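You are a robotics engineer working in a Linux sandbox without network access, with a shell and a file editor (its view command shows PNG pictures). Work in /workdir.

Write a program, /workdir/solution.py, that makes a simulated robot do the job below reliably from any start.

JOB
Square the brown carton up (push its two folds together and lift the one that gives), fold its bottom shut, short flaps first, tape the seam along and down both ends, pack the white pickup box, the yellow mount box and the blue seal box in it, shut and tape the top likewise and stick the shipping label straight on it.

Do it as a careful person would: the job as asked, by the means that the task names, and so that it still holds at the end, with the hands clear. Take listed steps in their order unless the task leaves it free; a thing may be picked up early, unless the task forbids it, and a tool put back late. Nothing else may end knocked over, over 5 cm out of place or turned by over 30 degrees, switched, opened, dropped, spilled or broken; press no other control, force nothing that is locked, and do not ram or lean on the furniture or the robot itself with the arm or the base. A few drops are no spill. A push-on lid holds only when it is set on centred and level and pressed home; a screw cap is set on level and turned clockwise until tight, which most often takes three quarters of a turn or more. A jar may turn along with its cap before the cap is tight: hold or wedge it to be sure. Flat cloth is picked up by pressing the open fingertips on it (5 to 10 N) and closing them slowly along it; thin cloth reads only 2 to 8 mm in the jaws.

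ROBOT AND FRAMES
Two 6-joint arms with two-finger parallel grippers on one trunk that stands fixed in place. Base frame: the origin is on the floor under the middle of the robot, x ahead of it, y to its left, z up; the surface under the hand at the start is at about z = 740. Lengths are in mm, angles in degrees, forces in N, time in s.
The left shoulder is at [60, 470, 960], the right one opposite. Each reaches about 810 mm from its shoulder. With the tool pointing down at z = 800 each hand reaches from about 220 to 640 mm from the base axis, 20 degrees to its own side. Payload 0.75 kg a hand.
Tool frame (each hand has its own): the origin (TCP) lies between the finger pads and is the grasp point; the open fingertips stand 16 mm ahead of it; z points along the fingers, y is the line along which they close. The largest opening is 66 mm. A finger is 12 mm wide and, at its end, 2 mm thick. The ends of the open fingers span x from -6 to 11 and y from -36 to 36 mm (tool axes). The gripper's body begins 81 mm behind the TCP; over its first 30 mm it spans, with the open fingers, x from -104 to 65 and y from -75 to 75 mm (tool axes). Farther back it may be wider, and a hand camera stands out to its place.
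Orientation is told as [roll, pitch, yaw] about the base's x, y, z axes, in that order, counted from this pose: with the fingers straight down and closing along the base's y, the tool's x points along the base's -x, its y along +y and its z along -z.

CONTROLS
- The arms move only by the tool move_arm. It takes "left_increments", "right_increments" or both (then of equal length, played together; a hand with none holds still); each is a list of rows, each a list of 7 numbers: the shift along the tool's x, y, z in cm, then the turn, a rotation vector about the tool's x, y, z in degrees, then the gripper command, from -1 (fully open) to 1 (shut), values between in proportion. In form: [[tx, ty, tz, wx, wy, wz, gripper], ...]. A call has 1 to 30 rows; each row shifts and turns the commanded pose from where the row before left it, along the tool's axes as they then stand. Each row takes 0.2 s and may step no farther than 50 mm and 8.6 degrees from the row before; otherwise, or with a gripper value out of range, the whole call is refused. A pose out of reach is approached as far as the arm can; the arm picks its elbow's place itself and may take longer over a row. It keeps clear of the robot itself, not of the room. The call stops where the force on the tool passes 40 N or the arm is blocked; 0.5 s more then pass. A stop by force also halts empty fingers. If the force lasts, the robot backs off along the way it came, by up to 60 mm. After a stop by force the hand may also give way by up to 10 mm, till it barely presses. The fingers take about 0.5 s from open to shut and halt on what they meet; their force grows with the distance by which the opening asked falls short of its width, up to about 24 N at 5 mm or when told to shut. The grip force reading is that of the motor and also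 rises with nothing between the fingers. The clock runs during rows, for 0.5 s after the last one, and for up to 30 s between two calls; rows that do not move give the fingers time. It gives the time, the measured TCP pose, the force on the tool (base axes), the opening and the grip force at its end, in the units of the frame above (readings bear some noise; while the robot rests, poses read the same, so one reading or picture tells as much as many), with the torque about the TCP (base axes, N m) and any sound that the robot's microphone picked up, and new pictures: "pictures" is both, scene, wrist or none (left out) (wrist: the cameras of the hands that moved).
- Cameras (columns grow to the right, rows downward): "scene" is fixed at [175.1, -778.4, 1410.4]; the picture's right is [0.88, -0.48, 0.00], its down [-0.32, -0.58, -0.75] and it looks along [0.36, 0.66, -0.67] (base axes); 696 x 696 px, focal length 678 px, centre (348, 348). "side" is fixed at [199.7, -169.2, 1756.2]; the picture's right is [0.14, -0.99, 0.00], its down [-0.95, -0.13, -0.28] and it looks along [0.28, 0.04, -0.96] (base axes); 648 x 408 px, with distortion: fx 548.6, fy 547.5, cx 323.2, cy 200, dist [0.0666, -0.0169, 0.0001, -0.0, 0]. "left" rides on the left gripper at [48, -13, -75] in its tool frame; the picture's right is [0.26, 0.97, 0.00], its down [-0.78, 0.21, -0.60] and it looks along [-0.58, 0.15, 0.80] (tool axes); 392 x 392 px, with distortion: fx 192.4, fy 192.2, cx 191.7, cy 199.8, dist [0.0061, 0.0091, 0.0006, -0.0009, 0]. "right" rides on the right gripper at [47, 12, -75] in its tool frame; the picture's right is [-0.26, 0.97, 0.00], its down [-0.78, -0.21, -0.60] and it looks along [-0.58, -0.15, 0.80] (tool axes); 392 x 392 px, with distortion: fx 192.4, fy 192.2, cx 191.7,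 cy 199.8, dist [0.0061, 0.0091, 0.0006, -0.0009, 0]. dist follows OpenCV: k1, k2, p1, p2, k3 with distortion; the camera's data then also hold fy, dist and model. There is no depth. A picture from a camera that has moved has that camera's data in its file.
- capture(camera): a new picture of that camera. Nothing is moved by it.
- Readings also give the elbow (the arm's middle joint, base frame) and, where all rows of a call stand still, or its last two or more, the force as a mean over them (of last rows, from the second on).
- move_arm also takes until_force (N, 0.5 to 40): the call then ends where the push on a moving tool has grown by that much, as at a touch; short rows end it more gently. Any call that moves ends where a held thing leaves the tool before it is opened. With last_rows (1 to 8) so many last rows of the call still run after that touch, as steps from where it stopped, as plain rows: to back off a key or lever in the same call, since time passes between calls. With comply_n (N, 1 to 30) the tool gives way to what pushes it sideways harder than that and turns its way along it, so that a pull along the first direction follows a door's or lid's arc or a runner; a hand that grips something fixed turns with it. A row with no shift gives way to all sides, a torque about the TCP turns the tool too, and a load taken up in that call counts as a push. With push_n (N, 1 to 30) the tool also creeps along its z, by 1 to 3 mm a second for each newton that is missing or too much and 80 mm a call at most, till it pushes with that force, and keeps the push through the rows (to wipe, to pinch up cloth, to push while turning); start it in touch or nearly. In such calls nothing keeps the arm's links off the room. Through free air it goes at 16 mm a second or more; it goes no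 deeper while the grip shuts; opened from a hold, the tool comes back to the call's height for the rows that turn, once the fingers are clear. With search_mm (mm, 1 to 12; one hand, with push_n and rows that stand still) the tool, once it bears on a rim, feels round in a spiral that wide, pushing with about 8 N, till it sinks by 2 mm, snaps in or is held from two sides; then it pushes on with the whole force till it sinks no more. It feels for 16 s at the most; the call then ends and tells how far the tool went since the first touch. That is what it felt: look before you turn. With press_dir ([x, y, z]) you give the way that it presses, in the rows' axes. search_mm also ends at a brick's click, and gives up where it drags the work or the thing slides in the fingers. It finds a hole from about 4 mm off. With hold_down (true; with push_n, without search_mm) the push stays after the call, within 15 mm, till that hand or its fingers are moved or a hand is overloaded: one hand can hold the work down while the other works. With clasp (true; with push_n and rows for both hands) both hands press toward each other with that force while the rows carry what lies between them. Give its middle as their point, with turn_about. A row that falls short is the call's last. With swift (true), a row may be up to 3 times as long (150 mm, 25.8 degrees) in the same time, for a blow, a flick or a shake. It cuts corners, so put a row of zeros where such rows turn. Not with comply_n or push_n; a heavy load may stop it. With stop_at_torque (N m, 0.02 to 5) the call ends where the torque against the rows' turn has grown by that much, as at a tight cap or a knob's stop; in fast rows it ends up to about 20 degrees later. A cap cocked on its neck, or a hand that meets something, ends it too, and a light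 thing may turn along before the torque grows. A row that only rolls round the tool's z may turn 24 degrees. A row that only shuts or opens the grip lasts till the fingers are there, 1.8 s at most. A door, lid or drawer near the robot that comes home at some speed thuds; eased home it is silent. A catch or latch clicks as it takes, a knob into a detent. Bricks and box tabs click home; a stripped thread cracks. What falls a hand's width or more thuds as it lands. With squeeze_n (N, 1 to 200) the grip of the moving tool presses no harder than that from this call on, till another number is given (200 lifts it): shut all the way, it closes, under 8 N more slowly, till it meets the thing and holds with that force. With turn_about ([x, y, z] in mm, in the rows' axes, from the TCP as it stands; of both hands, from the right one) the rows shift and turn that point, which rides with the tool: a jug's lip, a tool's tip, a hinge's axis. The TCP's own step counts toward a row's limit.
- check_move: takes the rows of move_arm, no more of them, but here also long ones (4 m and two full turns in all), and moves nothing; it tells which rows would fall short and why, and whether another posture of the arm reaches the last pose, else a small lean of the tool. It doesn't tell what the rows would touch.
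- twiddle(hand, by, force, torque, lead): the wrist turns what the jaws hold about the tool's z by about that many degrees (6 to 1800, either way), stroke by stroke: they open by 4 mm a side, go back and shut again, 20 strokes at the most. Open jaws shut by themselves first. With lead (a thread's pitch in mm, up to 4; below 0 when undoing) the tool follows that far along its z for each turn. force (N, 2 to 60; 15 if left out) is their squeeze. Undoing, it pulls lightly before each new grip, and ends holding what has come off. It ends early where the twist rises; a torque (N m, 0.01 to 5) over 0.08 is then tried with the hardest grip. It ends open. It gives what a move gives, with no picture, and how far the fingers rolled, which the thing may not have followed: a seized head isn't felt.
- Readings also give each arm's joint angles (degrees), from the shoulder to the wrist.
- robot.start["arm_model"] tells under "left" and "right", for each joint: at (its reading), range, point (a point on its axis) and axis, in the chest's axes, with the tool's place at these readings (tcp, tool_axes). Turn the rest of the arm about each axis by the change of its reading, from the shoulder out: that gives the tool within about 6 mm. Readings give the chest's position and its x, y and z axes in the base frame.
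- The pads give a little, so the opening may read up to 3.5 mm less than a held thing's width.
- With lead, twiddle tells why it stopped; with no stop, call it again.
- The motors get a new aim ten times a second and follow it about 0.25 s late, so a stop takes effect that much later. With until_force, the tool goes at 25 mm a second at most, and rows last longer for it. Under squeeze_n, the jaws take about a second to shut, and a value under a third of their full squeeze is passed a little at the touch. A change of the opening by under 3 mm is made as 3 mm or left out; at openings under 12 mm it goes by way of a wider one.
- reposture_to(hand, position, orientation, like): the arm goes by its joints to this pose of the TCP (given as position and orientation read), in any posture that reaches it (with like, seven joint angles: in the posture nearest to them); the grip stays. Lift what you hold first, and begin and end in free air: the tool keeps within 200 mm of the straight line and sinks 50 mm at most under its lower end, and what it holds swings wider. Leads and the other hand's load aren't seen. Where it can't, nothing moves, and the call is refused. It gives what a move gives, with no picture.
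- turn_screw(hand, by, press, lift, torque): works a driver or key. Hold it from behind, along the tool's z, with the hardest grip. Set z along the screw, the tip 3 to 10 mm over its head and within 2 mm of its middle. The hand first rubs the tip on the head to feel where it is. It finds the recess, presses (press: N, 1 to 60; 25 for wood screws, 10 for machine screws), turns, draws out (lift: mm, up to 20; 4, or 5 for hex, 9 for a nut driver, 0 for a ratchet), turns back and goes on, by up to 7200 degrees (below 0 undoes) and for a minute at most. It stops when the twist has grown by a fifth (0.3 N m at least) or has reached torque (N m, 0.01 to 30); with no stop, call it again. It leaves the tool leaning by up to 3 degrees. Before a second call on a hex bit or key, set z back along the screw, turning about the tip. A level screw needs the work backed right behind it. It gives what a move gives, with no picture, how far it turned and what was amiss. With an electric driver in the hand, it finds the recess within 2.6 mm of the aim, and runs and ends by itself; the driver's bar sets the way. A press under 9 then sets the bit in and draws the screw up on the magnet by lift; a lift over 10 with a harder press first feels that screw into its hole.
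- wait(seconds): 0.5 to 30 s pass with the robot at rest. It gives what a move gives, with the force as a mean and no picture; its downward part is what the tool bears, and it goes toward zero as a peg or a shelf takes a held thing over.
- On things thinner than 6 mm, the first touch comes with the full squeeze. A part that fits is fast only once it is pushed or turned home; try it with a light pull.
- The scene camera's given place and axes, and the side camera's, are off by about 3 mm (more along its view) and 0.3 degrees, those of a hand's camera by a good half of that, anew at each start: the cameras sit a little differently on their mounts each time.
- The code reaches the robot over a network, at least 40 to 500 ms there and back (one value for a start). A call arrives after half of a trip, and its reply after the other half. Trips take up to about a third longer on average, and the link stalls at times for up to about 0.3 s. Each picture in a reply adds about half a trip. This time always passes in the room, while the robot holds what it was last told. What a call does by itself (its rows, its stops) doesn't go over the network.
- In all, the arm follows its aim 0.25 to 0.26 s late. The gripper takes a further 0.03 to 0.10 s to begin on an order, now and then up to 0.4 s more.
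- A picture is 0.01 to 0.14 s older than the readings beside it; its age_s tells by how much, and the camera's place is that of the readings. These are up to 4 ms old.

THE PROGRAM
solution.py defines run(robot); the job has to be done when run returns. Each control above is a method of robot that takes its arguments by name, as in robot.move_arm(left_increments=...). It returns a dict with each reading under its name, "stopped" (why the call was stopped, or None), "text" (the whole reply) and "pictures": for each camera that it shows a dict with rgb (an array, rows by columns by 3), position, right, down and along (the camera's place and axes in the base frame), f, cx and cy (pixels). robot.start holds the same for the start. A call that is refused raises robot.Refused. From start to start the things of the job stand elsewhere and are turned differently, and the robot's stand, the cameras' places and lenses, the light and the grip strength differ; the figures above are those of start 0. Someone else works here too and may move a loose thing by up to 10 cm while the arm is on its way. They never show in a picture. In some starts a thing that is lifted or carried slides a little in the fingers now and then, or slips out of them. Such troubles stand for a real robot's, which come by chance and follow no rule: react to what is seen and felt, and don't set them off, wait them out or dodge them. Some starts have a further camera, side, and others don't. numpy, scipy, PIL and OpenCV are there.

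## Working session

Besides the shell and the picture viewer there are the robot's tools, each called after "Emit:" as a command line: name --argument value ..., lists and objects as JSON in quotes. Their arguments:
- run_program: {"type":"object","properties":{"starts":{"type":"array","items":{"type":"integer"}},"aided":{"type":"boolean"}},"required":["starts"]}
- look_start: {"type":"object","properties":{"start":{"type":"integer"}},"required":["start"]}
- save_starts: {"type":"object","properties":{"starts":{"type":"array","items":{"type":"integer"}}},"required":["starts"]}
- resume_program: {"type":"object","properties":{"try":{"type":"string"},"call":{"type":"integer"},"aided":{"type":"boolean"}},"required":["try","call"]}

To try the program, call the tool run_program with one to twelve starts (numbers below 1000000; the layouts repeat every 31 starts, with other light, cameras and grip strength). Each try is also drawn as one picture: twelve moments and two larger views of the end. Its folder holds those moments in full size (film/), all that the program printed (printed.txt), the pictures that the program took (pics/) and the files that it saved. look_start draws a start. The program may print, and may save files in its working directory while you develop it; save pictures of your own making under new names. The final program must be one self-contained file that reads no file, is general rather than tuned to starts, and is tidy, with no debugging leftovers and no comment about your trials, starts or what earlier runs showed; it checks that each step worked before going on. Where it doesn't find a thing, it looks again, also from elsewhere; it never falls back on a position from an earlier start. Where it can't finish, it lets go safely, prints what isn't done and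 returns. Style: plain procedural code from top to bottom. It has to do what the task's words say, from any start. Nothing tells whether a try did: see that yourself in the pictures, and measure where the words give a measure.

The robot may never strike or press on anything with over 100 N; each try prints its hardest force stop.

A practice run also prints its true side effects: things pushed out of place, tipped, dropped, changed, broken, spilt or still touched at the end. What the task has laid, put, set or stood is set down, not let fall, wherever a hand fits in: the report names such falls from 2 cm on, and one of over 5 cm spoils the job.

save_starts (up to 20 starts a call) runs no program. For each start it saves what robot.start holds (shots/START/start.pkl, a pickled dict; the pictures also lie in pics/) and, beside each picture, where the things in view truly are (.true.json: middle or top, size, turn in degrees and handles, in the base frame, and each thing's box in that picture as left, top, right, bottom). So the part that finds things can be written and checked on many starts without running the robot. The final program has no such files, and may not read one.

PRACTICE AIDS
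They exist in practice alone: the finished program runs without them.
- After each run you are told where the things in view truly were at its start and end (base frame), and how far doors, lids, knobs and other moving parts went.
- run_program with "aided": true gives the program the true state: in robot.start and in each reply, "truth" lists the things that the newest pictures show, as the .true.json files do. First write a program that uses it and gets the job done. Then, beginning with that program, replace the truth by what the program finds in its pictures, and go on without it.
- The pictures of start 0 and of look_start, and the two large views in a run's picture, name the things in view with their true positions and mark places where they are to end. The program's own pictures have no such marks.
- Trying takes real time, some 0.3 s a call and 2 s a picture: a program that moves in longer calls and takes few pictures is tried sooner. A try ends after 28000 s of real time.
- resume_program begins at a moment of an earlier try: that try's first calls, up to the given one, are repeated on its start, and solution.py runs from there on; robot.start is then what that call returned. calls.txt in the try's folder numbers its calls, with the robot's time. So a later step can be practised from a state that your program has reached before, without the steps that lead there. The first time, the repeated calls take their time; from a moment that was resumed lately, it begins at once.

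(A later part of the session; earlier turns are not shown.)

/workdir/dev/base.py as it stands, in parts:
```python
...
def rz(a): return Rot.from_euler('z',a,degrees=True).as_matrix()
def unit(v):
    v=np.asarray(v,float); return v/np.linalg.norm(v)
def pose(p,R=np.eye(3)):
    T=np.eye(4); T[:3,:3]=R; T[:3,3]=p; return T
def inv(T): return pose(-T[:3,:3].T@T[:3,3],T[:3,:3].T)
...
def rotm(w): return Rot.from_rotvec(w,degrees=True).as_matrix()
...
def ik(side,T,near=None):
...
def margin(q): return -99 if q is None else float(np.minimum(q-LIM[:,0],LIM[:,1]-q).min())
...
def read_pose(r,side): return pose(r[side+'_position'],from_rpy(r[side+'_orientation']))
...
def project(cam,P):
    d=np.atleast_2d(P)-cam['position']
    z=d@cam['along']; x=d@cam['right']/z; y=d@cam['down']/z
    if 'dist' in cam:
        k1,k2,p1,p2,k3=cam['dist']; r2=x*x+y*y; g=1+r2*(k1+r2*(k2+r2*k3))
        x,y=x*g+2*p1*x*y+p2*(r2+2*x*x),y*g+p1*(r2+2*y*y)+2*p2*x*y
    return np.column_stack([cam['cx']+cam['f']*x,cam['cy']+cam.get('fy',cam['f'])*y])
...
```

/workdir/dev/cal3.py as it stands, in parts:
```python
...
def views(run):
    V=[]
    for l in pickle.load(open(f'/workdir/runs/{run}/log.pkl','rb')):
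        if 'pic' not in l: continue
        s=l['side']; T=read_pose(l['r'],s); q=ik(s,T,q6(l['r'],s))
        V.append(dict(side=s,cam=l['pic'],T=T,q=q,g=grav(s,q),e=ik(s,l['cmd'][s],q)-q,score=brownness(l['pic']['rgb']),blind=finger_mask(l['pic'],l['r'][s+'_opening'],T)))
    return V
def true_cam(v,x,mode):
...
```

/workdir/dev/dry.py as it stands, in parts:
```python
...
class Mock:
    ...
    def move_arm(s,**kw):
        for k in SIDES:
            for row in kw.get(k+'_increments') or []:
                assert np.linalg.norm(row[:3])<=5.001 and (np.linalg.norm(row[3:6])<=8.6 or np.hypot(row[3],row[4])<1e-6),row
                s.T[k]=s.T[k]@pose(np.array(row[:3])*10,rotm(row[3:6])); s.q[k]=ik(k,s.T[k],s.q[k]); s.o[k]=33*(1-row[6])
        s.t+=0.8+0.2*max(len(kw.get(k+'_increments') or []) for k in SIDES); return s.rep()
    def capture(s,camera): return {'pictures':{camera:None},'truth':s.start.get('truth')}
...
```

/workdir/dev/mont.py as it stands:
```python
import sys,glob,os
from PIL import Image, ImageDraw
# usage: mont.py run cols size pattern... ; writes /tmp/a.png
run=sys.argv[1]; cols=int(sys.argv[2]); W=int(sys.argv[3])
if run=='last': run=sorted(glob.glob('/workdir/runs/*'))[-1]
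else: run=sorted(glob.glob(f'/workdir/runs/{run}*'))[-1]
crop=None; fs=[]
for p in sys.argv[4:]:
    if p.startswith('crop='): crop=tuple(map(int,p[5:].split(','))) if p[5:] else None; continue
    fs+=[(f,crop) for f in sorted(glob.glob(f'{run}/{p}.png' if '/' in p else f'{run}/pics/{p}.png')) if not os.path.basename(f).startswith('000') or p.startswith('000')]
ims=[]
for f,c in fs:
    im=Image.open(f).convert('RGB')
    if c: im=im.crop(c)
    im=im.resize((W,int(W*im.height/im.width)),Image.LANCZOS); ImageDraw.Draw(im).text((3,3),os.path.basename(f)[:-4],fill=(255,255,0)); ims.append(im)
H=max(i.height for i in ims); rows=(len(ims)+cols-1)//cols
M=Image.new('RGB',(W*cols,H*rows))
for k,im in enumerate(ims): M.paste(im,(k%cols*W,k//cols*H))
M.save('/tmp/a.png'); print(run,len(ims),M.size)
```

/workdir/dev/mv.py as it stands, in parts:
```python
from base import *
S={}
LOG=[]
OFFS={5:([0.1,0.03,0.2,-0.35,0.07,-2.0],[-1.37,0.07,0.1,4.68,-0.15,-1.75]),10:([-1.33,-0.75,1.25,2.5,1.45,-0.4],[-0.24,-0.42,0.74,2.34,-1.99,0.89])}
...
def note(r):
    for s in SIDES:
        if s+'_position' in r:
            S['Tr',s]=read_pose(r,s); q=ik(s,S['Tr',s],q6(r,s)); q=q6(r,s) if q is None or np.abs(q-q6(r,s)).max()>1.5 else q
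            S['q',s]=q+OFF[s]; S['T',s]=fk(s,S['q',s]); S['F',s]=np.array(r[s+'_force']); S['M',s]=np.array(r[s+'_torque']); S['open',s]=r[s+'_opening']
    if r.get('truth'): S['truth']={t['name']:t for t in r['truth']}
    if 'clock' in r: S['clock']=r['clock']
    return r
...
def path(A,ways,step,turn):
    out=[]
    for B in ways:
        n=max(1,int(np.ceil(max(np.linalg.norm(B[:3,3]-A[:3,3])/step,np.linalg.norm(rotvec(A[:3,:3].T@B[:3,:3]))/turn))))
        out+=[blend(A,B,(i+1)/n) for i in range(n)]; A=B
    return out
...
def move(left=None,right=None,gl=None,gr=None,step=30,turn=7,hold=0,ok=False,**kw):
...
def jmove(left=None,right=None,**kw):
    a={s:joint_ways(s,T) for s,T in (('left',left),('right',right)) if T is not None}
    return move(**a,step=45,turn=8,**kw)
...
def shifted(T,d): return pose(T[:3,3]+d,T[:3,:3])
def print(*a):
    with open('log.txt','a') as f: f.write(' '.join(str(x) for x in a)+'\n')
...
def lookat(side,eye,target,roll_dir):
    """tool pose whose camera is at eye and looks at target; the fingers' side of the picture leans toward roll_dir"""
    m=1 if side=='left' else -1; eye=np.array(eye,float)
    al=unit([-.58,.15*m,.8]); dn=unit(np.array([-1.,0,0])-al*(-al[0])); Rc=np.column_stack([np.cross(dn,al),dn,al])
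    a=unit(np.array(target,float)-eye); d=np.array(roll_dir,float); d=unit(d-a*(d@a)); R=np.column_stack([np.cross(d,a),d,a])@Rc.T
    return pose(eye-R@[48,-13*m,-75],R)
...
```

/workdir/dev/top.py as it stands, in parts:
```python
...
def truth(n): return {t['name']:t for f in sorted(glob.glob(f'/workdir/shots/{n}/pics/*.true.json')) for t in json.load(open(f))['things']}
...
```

```bash
cd /workdir
cat > solution.py <<'E'
import sys; sys.path.insert(0,'/workdir/dev')
from mv import *
@guard
def run(robot):
    g=np.array([549.,230,769]); F=rz(-78)
    for eye,tgt,rd in [((0,0,190),(0,0,0),(0,1,0)),((90,0,140),(90,0,0),(0,1,0)),((-80,-10,150),(-80,-10,0),(0,1,0)),((100,-130,70),(100,0,0),(0,0,1)),((10,-160,80),(10,0,0),(0,0,1)),((230,-60,110),(110,0,0),(0,0,1)),((120,-40,110),(120,0,0),(0,1,0)),((100,90,150),(100,10,0),(0,1,0))]:
        best=None
        for a in range(-180,180,15):
            e=g+F@eye; t=g+F@tgt; d=rotm(unit(t-e)*a)@F@rd; T=lookat('left',e,t,d); q=ik('left',T)
            P=np.array([(T@[x,y,z,1])[:3] for x,y,z in [(0,35,16),(0,-35,16),(-123,0,-100),(0,75,-90),(0,-75,-90)]])
            if margin(q)>5 and P[:,2].min()>812 and P[:,0].max()<660 and (best is None or abs(a)<best[0]): best=(abs(a),T)
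        if best is None: print('skip',eye); continue
        jmove(left=shifted(best[1],[-20,0,30])); r=move(left=best[1],pictures='wrist'); LOG[-1]['pic']=r['pictures']['left']; LOG[-1]['side']='left'; move(left=shifted(best[1],[-20,0,30]))
E
python dev/dry.py 10; cat /tmp/dry/log.txt
```

```text
DRY ok 13 s
skip (90, 0, 140)
skip (-80, -10, 150)
skip (100, -130, 70)
skip (10, -160, 80)
skip (230, -60, 110)
skip (120, -40, 110)
```

```bash
cd /workdir; cat > dev/col.py <<'E'
from base import *
def grid(lo,hi,gap=16):
    ax=[np.linspace(a,b,max(2,int(np.ceil((b-a)/gap))+1)) for a,b in zip(lo,hi)]
    P=np.array(np.meshgrid(*ax)).reshape(3,-1).T
    return P[(np.isclose(P,lo)|np.isclose(P,hi)).sum(1)>=2]
BODY=np.vstack([grid((-43,-75,-102),(27,75,-81)),grid((36,-24,-95),(62,24,-68)),grid((-123,-33,-137),(-60,33,-93)),grid((-45,-32,-170),(28,32,-102),24),grid((-28,-28,-225),(28,28,-170),28)])
def fingers(opening):
    t=np.linspace(0,1,7)[:,None]; P=[]
    for a,b in (((-2.5,0,16),(-33,0,-50)),((9.5,0,16),(26,0,-50)),((-2.5,2,16),(-33,27,-50)),((9.5,2,16),(26,27,-50))):
        P.append(a+t*np.subtract(b,a)); P.append([[b[0]*0.8,b[1],-68]])
    P=np.vstack(P)+[0,opening/2,0]
    return np.vstack([P,P*[1,-1,1]])
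def apply(T,P): return np.asarray(P,float)@T[:3,:3].T+T[:3,3]
def solid(centre,size,R=np.eye(3)): return inv(pose(centre,R)),np.array(size,float)/2
def gap(P,solids):
    out=999.
    for F,h in solids:
        d=np.abs(apply(F,P))-h; out=min(out,(np.linalg.norm(np.maximum(d,0),axis=1)+np.minimum(d.max(1),0)).min())
    return out
PLATFORM=solid((-122,0,785),(600,1400,100)); TOP=solid((500,0,690),(2000,3000,100))
def clear(T,opening,solids): return gap(apply(T,np.vstack([BODY,fingers(opening)])),solids)
def things(truth,skip=()):
    return [solid(t['centre'],t['size'],rz(t['yaw'])) for n,t in truth.items() if 'centre' in t and 'size' in t and 'carton' not in n and n not in skip]
E
sed -i 's/^from base import \*$/from col import */' dev/mv.py
python - <<'E'
s=open('dev/dry.py').read()
s=s.replace("from base import *","from col import *").replace("s.o[k]=33*(1-row[6])","s.o[k]=33*(1-row[6])\n                if clear(s.T[k],s.o[k],[PLATFORM])<2: print('PLATFORM',k,s.T[k][:3,3].round(),round(clear(s.T[k],s.o[k],[PLATFORM])))")
open('dev/dry.py','w').write(s)
s=open('solution.py').read()
s=s.replace("if margin(q)>5 and P[:,2].min()>812 and P[:,0].max()<660 and","if margin(q)>5 and clear(T,66,[PLATFORM,TOP,solid((800,-100,870),(200,440,265))]+things(S['truth']))>12 and")
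s=s.replace("(90,0,140)","(90,-20,150)").replace("(-80,-10,150)","(-80,-30,160)").replace("jmove(left=shifted(best[1],[-20,0,30]))","jmove(left=shifted(best[1],[-30,0,40]))").replace("move(left=shifted(best[1],[-20,0,30]))","move(left=shifted(best[1],[-30,0,40]))").replace("((120,-40,110),(120,0,0),(0,1,0))","((130,-50,120),(120,0,0),(0,1,0))")
open('solution.py','w').write(s)
E
python dev/dry.py 10; cat /tmp/dry/log.txt; python - <<'E'
import sys; sys.path.insert(0,'/workdir/dev')
from col import *
for run in ('015','022'):
    import glob
    L=pickle.load(open(glob.glob(f'/workdir/runs/{run}*/log.pkl')[0],'rb'))
    for l in L:
        if any('out of reach' in k for k in l['r']): print(run,clear(read_pose(l['r'],'left'),66,[PLATFORM]))
E
```

```text
DRY ok 46 s
skip (100, -130, 70)
skip (230, -60, 110)
skip (130, -50, 120)
015 -2.61974839379468
022 -11.585838802654848
```

Emit:
run_program --starts '[10]' --aided true

```text
start 10: the program ran to its end; ended at 34 s after 14 calls; force stops 0; side effects: none; picture: runs/023_start10/film.png
truly, at the start (base frame, mm): white pickup box middle [309.0, -508.0, 757.0], turned -71.0 degrees; brown carton inside top [344.0, -109.0, 818.0], turned -87.0 degrees; yellow mount box middle [366.0, 218.0, 760.0], turned 34.0 degrees; blue seal box middle [341.0, 96.0, 755.0], turned -35.0 degrees; shipping label middle [568.0, -398.0, 815.0], turned -95.0 degrees; brown carton left bottom flap middle [302.0, -76.0, 748.0], turned to 0.0 degrees (shut 90.0, open 0.0); brown carton left wall middle [387.0, -72.0, 748.0], turned to 2.0 degrees (shut 90.0, open 0.0); brown carton front bottom flap middle [300.0, -111.0, 742.0], turned to 0.0 degrees (shut 90.0, open 0.0); brown carton left top flap middle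 [471.0, -67.0, 748.0], turned to 0.0 degrees (shut 90.0, open 0.0); brown carton front top flap middle [477.0, -102.0, 742.0], turned to 0.0 degrees (shut 90.0, open 0.0); brown carton back wall middle [396.0, -256.0, 751.0], turned to 178.0 degrees (shut 90.0, open 0.0); brown carton back bottom flap middle [307.0, -261.0, 751.0], turned to 0.0 degrees (shut 90.0, open 0.0); brown carton back top flap middle [484.0, -252.0, 751.0], turned to 0.0 degrees (shut 90.0, open 0.0); label feeder middle [594.0, -400.0, 777.0], turned -95.0 degrees; red tape gun middle [549.0, 230.0, 769.0], turned -78.0 degrees
truly, at the end (base frame, mm): white pickup box middle [309.0, -508.0, 757.0], turned -71.0 degrees; brown carton inside top [344.0, -109.0, 818.0], turned -87.0 degrees; yellow mount box middle [366.0, 218.0, 760.0], turned 34.0 degrees; blue seal box middle [341.0, 96.0, 755.0], turned -35.0 degrees; shipping label middle [568.0, -398.0, 815.0], turned -95.0 degrees; red tape gun middle [549.0, 230.0, 769.0], turned -78.0 degrees; brown carton left top flap middle [471.0, -67.0, 748.0], turned to 0.0 degrees (shut 90.0, open 0.0); brown carton left wall middle [387.0, -72.0, 748.0], turned to 2.0 degrees (shut 90.0, open 0.0); brown carton front top flap middle [477.0, -102.0, 742.0], turned to 0.0 degrees (shut 90.0, open 0.0); brown carton left bottom flap middle [302.0, -76.0, 748.0], turned to 0.0 degrees (shut 90.0, open 0.0); brown carton back wall middle [396.0, -256.0, 751.0], turned to 178.0 degrees (shut 90.0, open 0.0); brown carton back bottom flap middle [307.0, -261.0, 751.0], turned to 0.0 degrees (shut 90.0, open 0.0); brown carton back top flap middle [484.0, -252.0, 751.0], turned to 0.0 degrees (shut 90.0, open 0.0); brown carton front bottom flap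 middle [300.0, -111.0, 742.0], turned to 0.0 degrees (shut 90.0, open 0.0); label feeder middle [594.0, -400.0, 777.0], turned -95.0 degrees; leaflet middle [771.0, -66.0, 873.0], turned -93.0 degrees
truly, parts that move: brown carton left bottom flap turns from 90 (shut) to 0 (open) degrees: 0 at the start, 0 to 0 on the way, 0 at the end; brown carton left wall turns from 90 (shut) to 0 (open) degrees: 2 at the start, 2 to 2 on the way, 2 at the end; brown carton front bottom flap turns from 90 (shut) to 0 (open) degrees: 0 at the start, 0 to 0 on the way, 0 at the end; brown carton left top flap turns from 90 (shut) to 0 (open) degrees: 0 at the start, 0 to 0 on the way, 0 at the end; brown carton front top flap turns from 90 (shut) to 0 (open) degrees: 0 at the start, 0 to 0 on the way, 0 at the end; brown carton back wall turns from 90 (shut) to 0 (open) degrees: 178 at the start, 178 to 178 on the way, 178 at the end; brown carton back bottom flap turns from 90 (shut) to 0 (open) degrees: 0 at the start, 0 to 0 on the way, 0 at the end; brown carton back top flap turns from 90 (shut) to 0 (open) degrees: 0 at the start, 0 to 0 on the way, 0 at the end
```

```bash
cd /workdir; dev/l; python dev/mont.py last 3 588 '*_left'
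```

```text
/workdir/runs/023_start10
skip (100, -130, 70)
skip (230, -60, 110)
skip (130, -50, 120)
skip (100, 90, 150)
/workdir/runs/023_start10 4 (1764, 1176)
```

View /tmp/a.png

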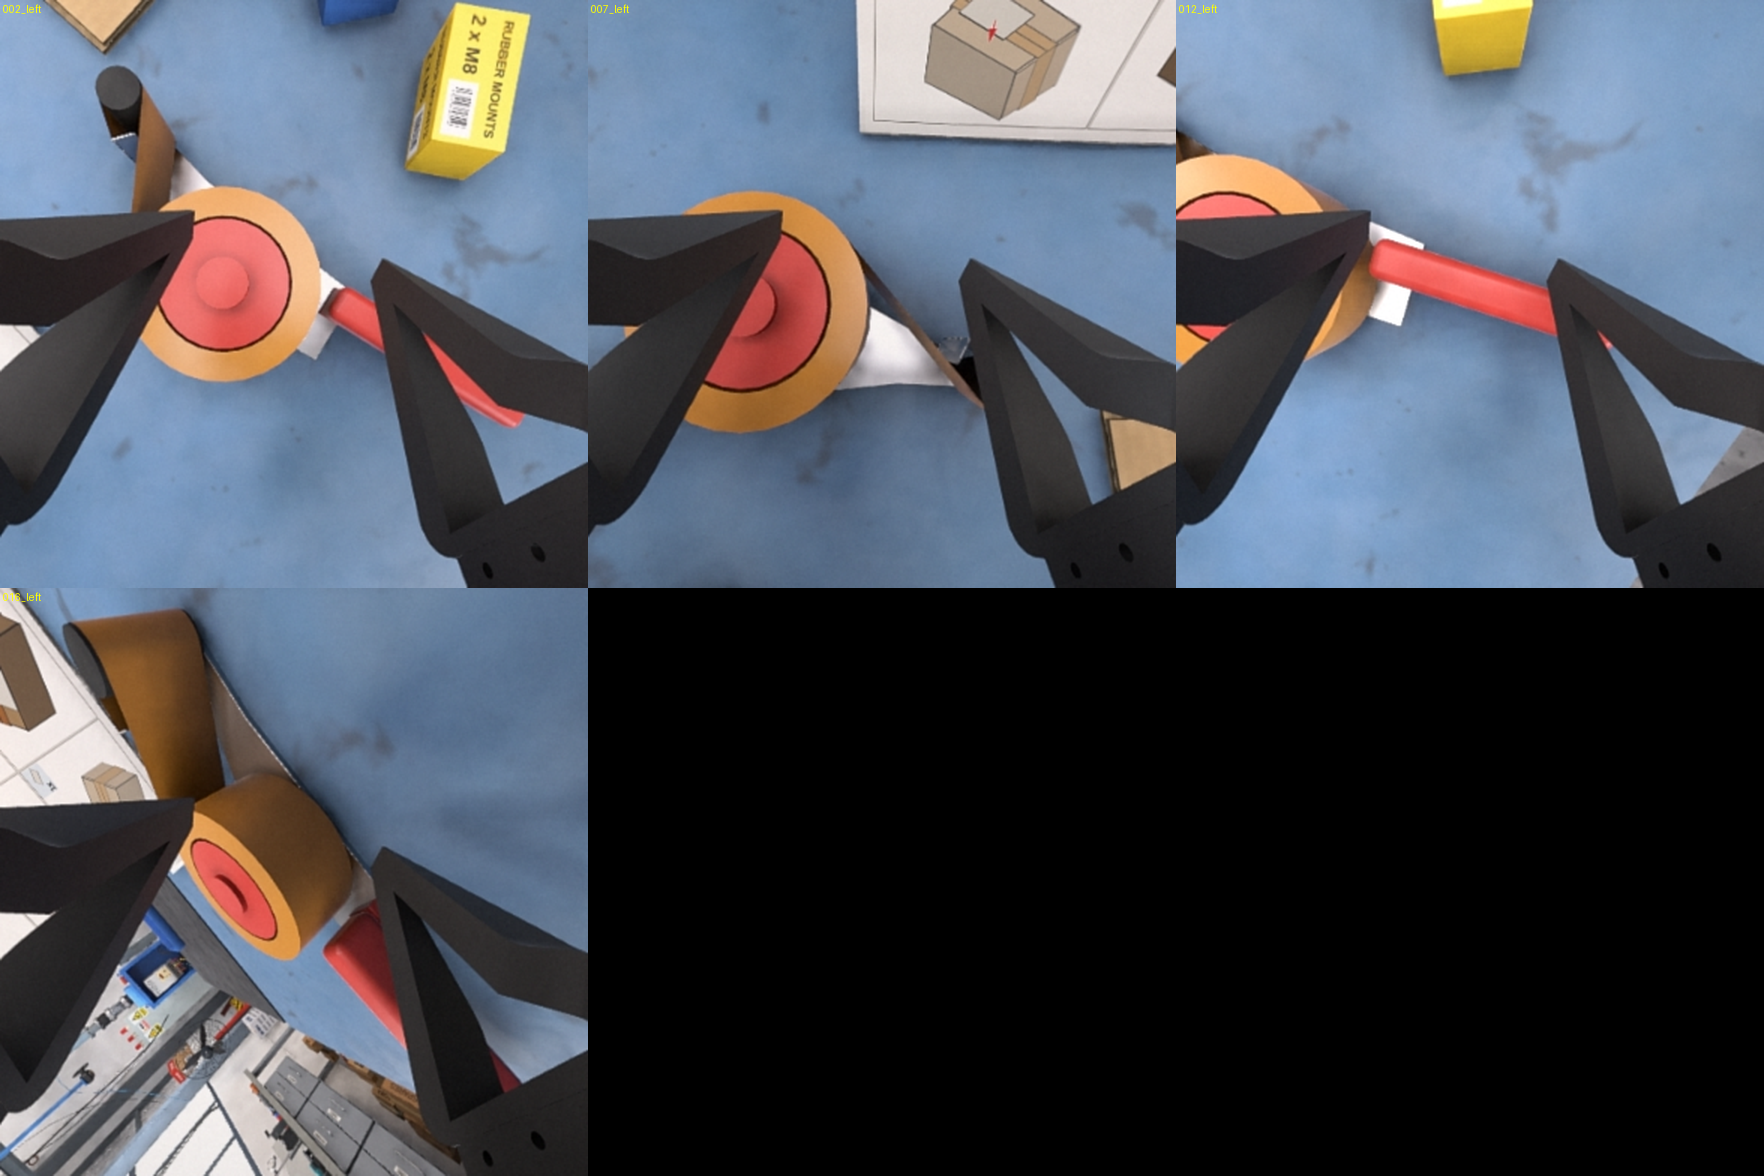

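```bash
cd /workdir; cat > /tmp/g.py <<'E'
import sys; sys.path.insert(0,'/workdir/dev')
from cal3 import *
from mv import OFFS
from PIL import Image
V=views('023_start10'); x=np.zeros(45); x[:6]=[-1.35,-0.32,0.84,2.48,1.54,-0.46]; x[15:21]=[-0.91,1.16,-1.55,0.26,0.27,0]
G=pose([547,233.4,0],rz(-78)); ims=[]
for i,z in ((0,791),(1,791),(2,782),(0,740.5)):
    c=true_cam(V[i],x,'m'); k=0.4
    X,Y=np.meshgrid(np.arange(-170,170,k),np.arange(80,-80,-k)); P=apply(G,np.c_[X.ravel(),Y.ravel(),np.full(X.size,z)]); px=project(c,P)-0.5
    im=cv2.remap(c['rgb'],px[:,0].reshape(X.shape).astype('f4'),px[:,1].reshape(X.shape).astype('f4'),cv2.INTER_CUBIC)
    for a in range(-160,170,20):
        for b in range(-60,70,20): cv2.circle(im,(int((a+170)/k),int((80-b)/k)),1,(0,255,0),-1)
        cv2.putText(im,str(a),(int((a+170)/k)-12,12),0,.35,(255,255,0))
    for b in range(-60,70,20): cv2.putText(im,str(b),(0,int((80-b)/k)+4),0,.35,(255,255,0))
    o=apply(inv(G),c['position']); cv2.putText(im,'z=%d cam %s'%(z,o.round()),(30,390),0,.5,(255,255,255)); ims.append(im)
Image.fromarray(np.vstack([np.hstack(ims[:2]),np.hstack(ims[2:])])).save('/tmp/a.png')
E
python /tmp/g.py
```

```text
(no output)
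```

View /tmp/a.png

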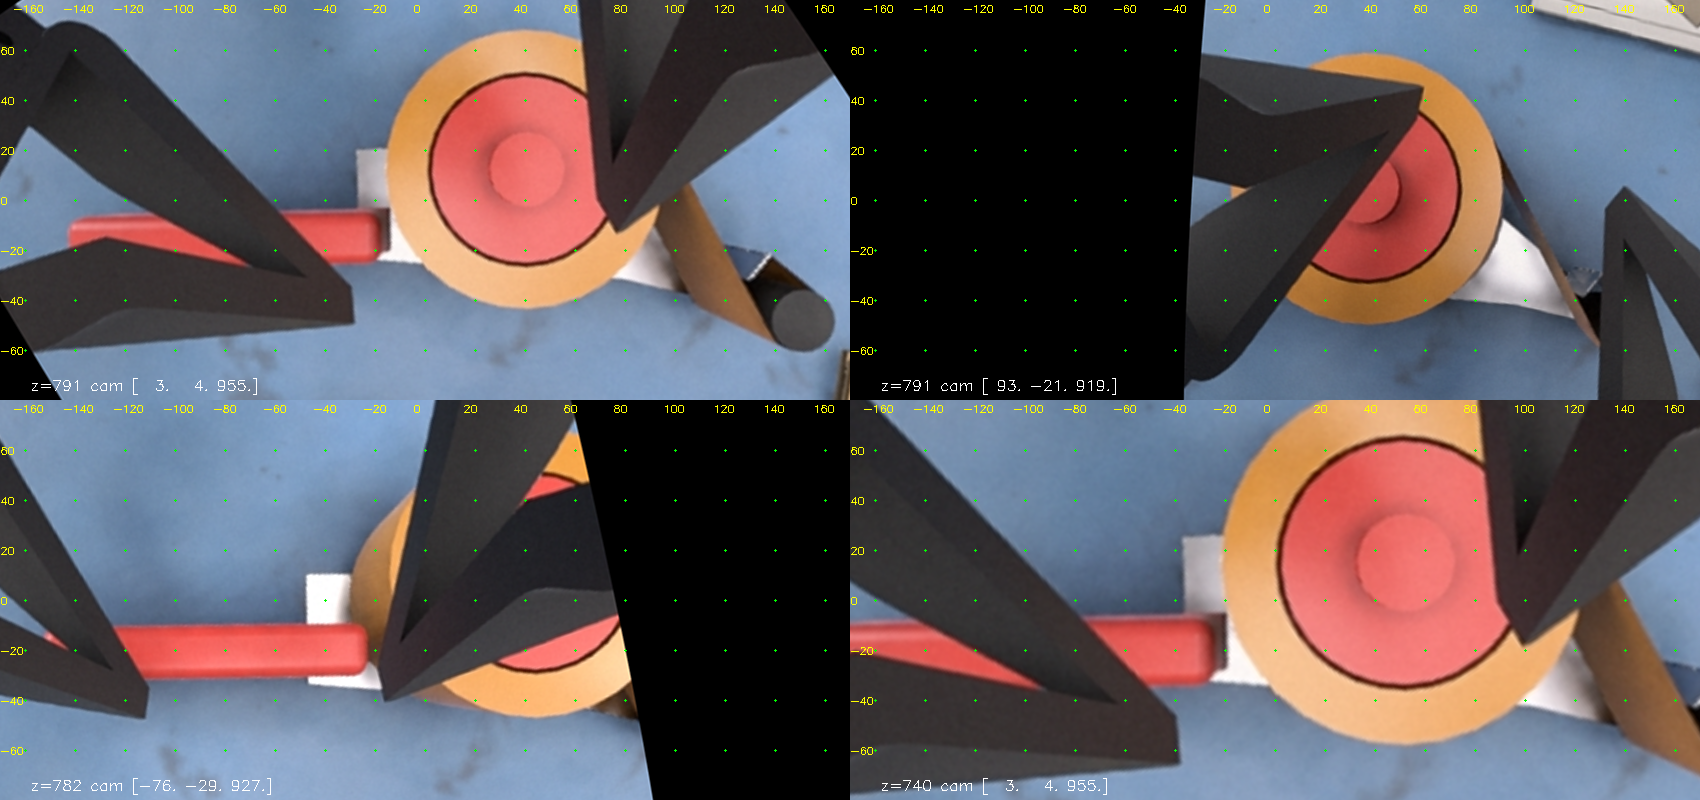

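```bash
cd /workdir; ls; ls dev runs | head -100; cat solution.py
```

```text
dev
pics
runs
shots
solution.py
start0
dev:
__pycache__
base.py
cal1.pkl
cal1.py
cal2.py
cal3.py
col.py
dry.py
fr.py
l
mont.py
mv.py
top.py
vis.py

runs:
003_start0
004_start36
004_start5
005_start5
006_start5
007_start5
008_start5
009_start5
010_start5
011_start5
012_start10
013_start10
014_start10
015_start10
016_start10
017_start10
018_start10
019_start10
020_start10
021_start10
022_start10
023_start10
import sys; sys.path.insert(0,'/workdir/dev')
from mv import *
@guard
def run(robot):
    g=np.array([549.,230,769]); F=rz(-78)
    for eye,tgt,rd in [((0,0,190),(0,0,0),(0,1,0)),((90,-20,150),(90,0,0),(0,1,0)),((-80,-30,160),(-80,-10,0),(0,1,0)),((100,-130,70),(100,0,0),(0,0,1)),((10,-160,80),(10,0,0),(0,0,1)),((230,-60,110),(110,0,0),(0,0,1)),((130,-50,120),(120,0,0),(0,1,0)),((100,90,150),(100,10,0),(0,1,0))]:
        best=None
        for a in range(-180,180,15):
            e=g+F@eye; t=g+F@tgt; d=rotm(unit(t-e)*a)@F@rd; T=lookat('left',e,t,d); q=ik('left',T)
            P=np.array([(T@[x,y,z,1])[:3] for x,y,z in [(0,35,16),(0,-35,16),(-123,0,-100),(0,75,-90),(0,-75,-90)]])
            if margin(q)>5 and clear(T,66,[PLATFORM,TOP,solid((800,-100,870),(200,440,265))]+things(S['truth']))>12 and (best is None or abs(a)<best[0]): best=(abs(a),T)
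        if best is None: print('skip',eye); continue
        jmove(left=shifted(best[1],[-30,0,40])); r=move(left=best[1],pictures='wrist'); LOG[-1]['pic']=r['pictures']['left']; LOG[-1]['side']='left'; move(left=shifted(best[1],[-30,0,40]))
```

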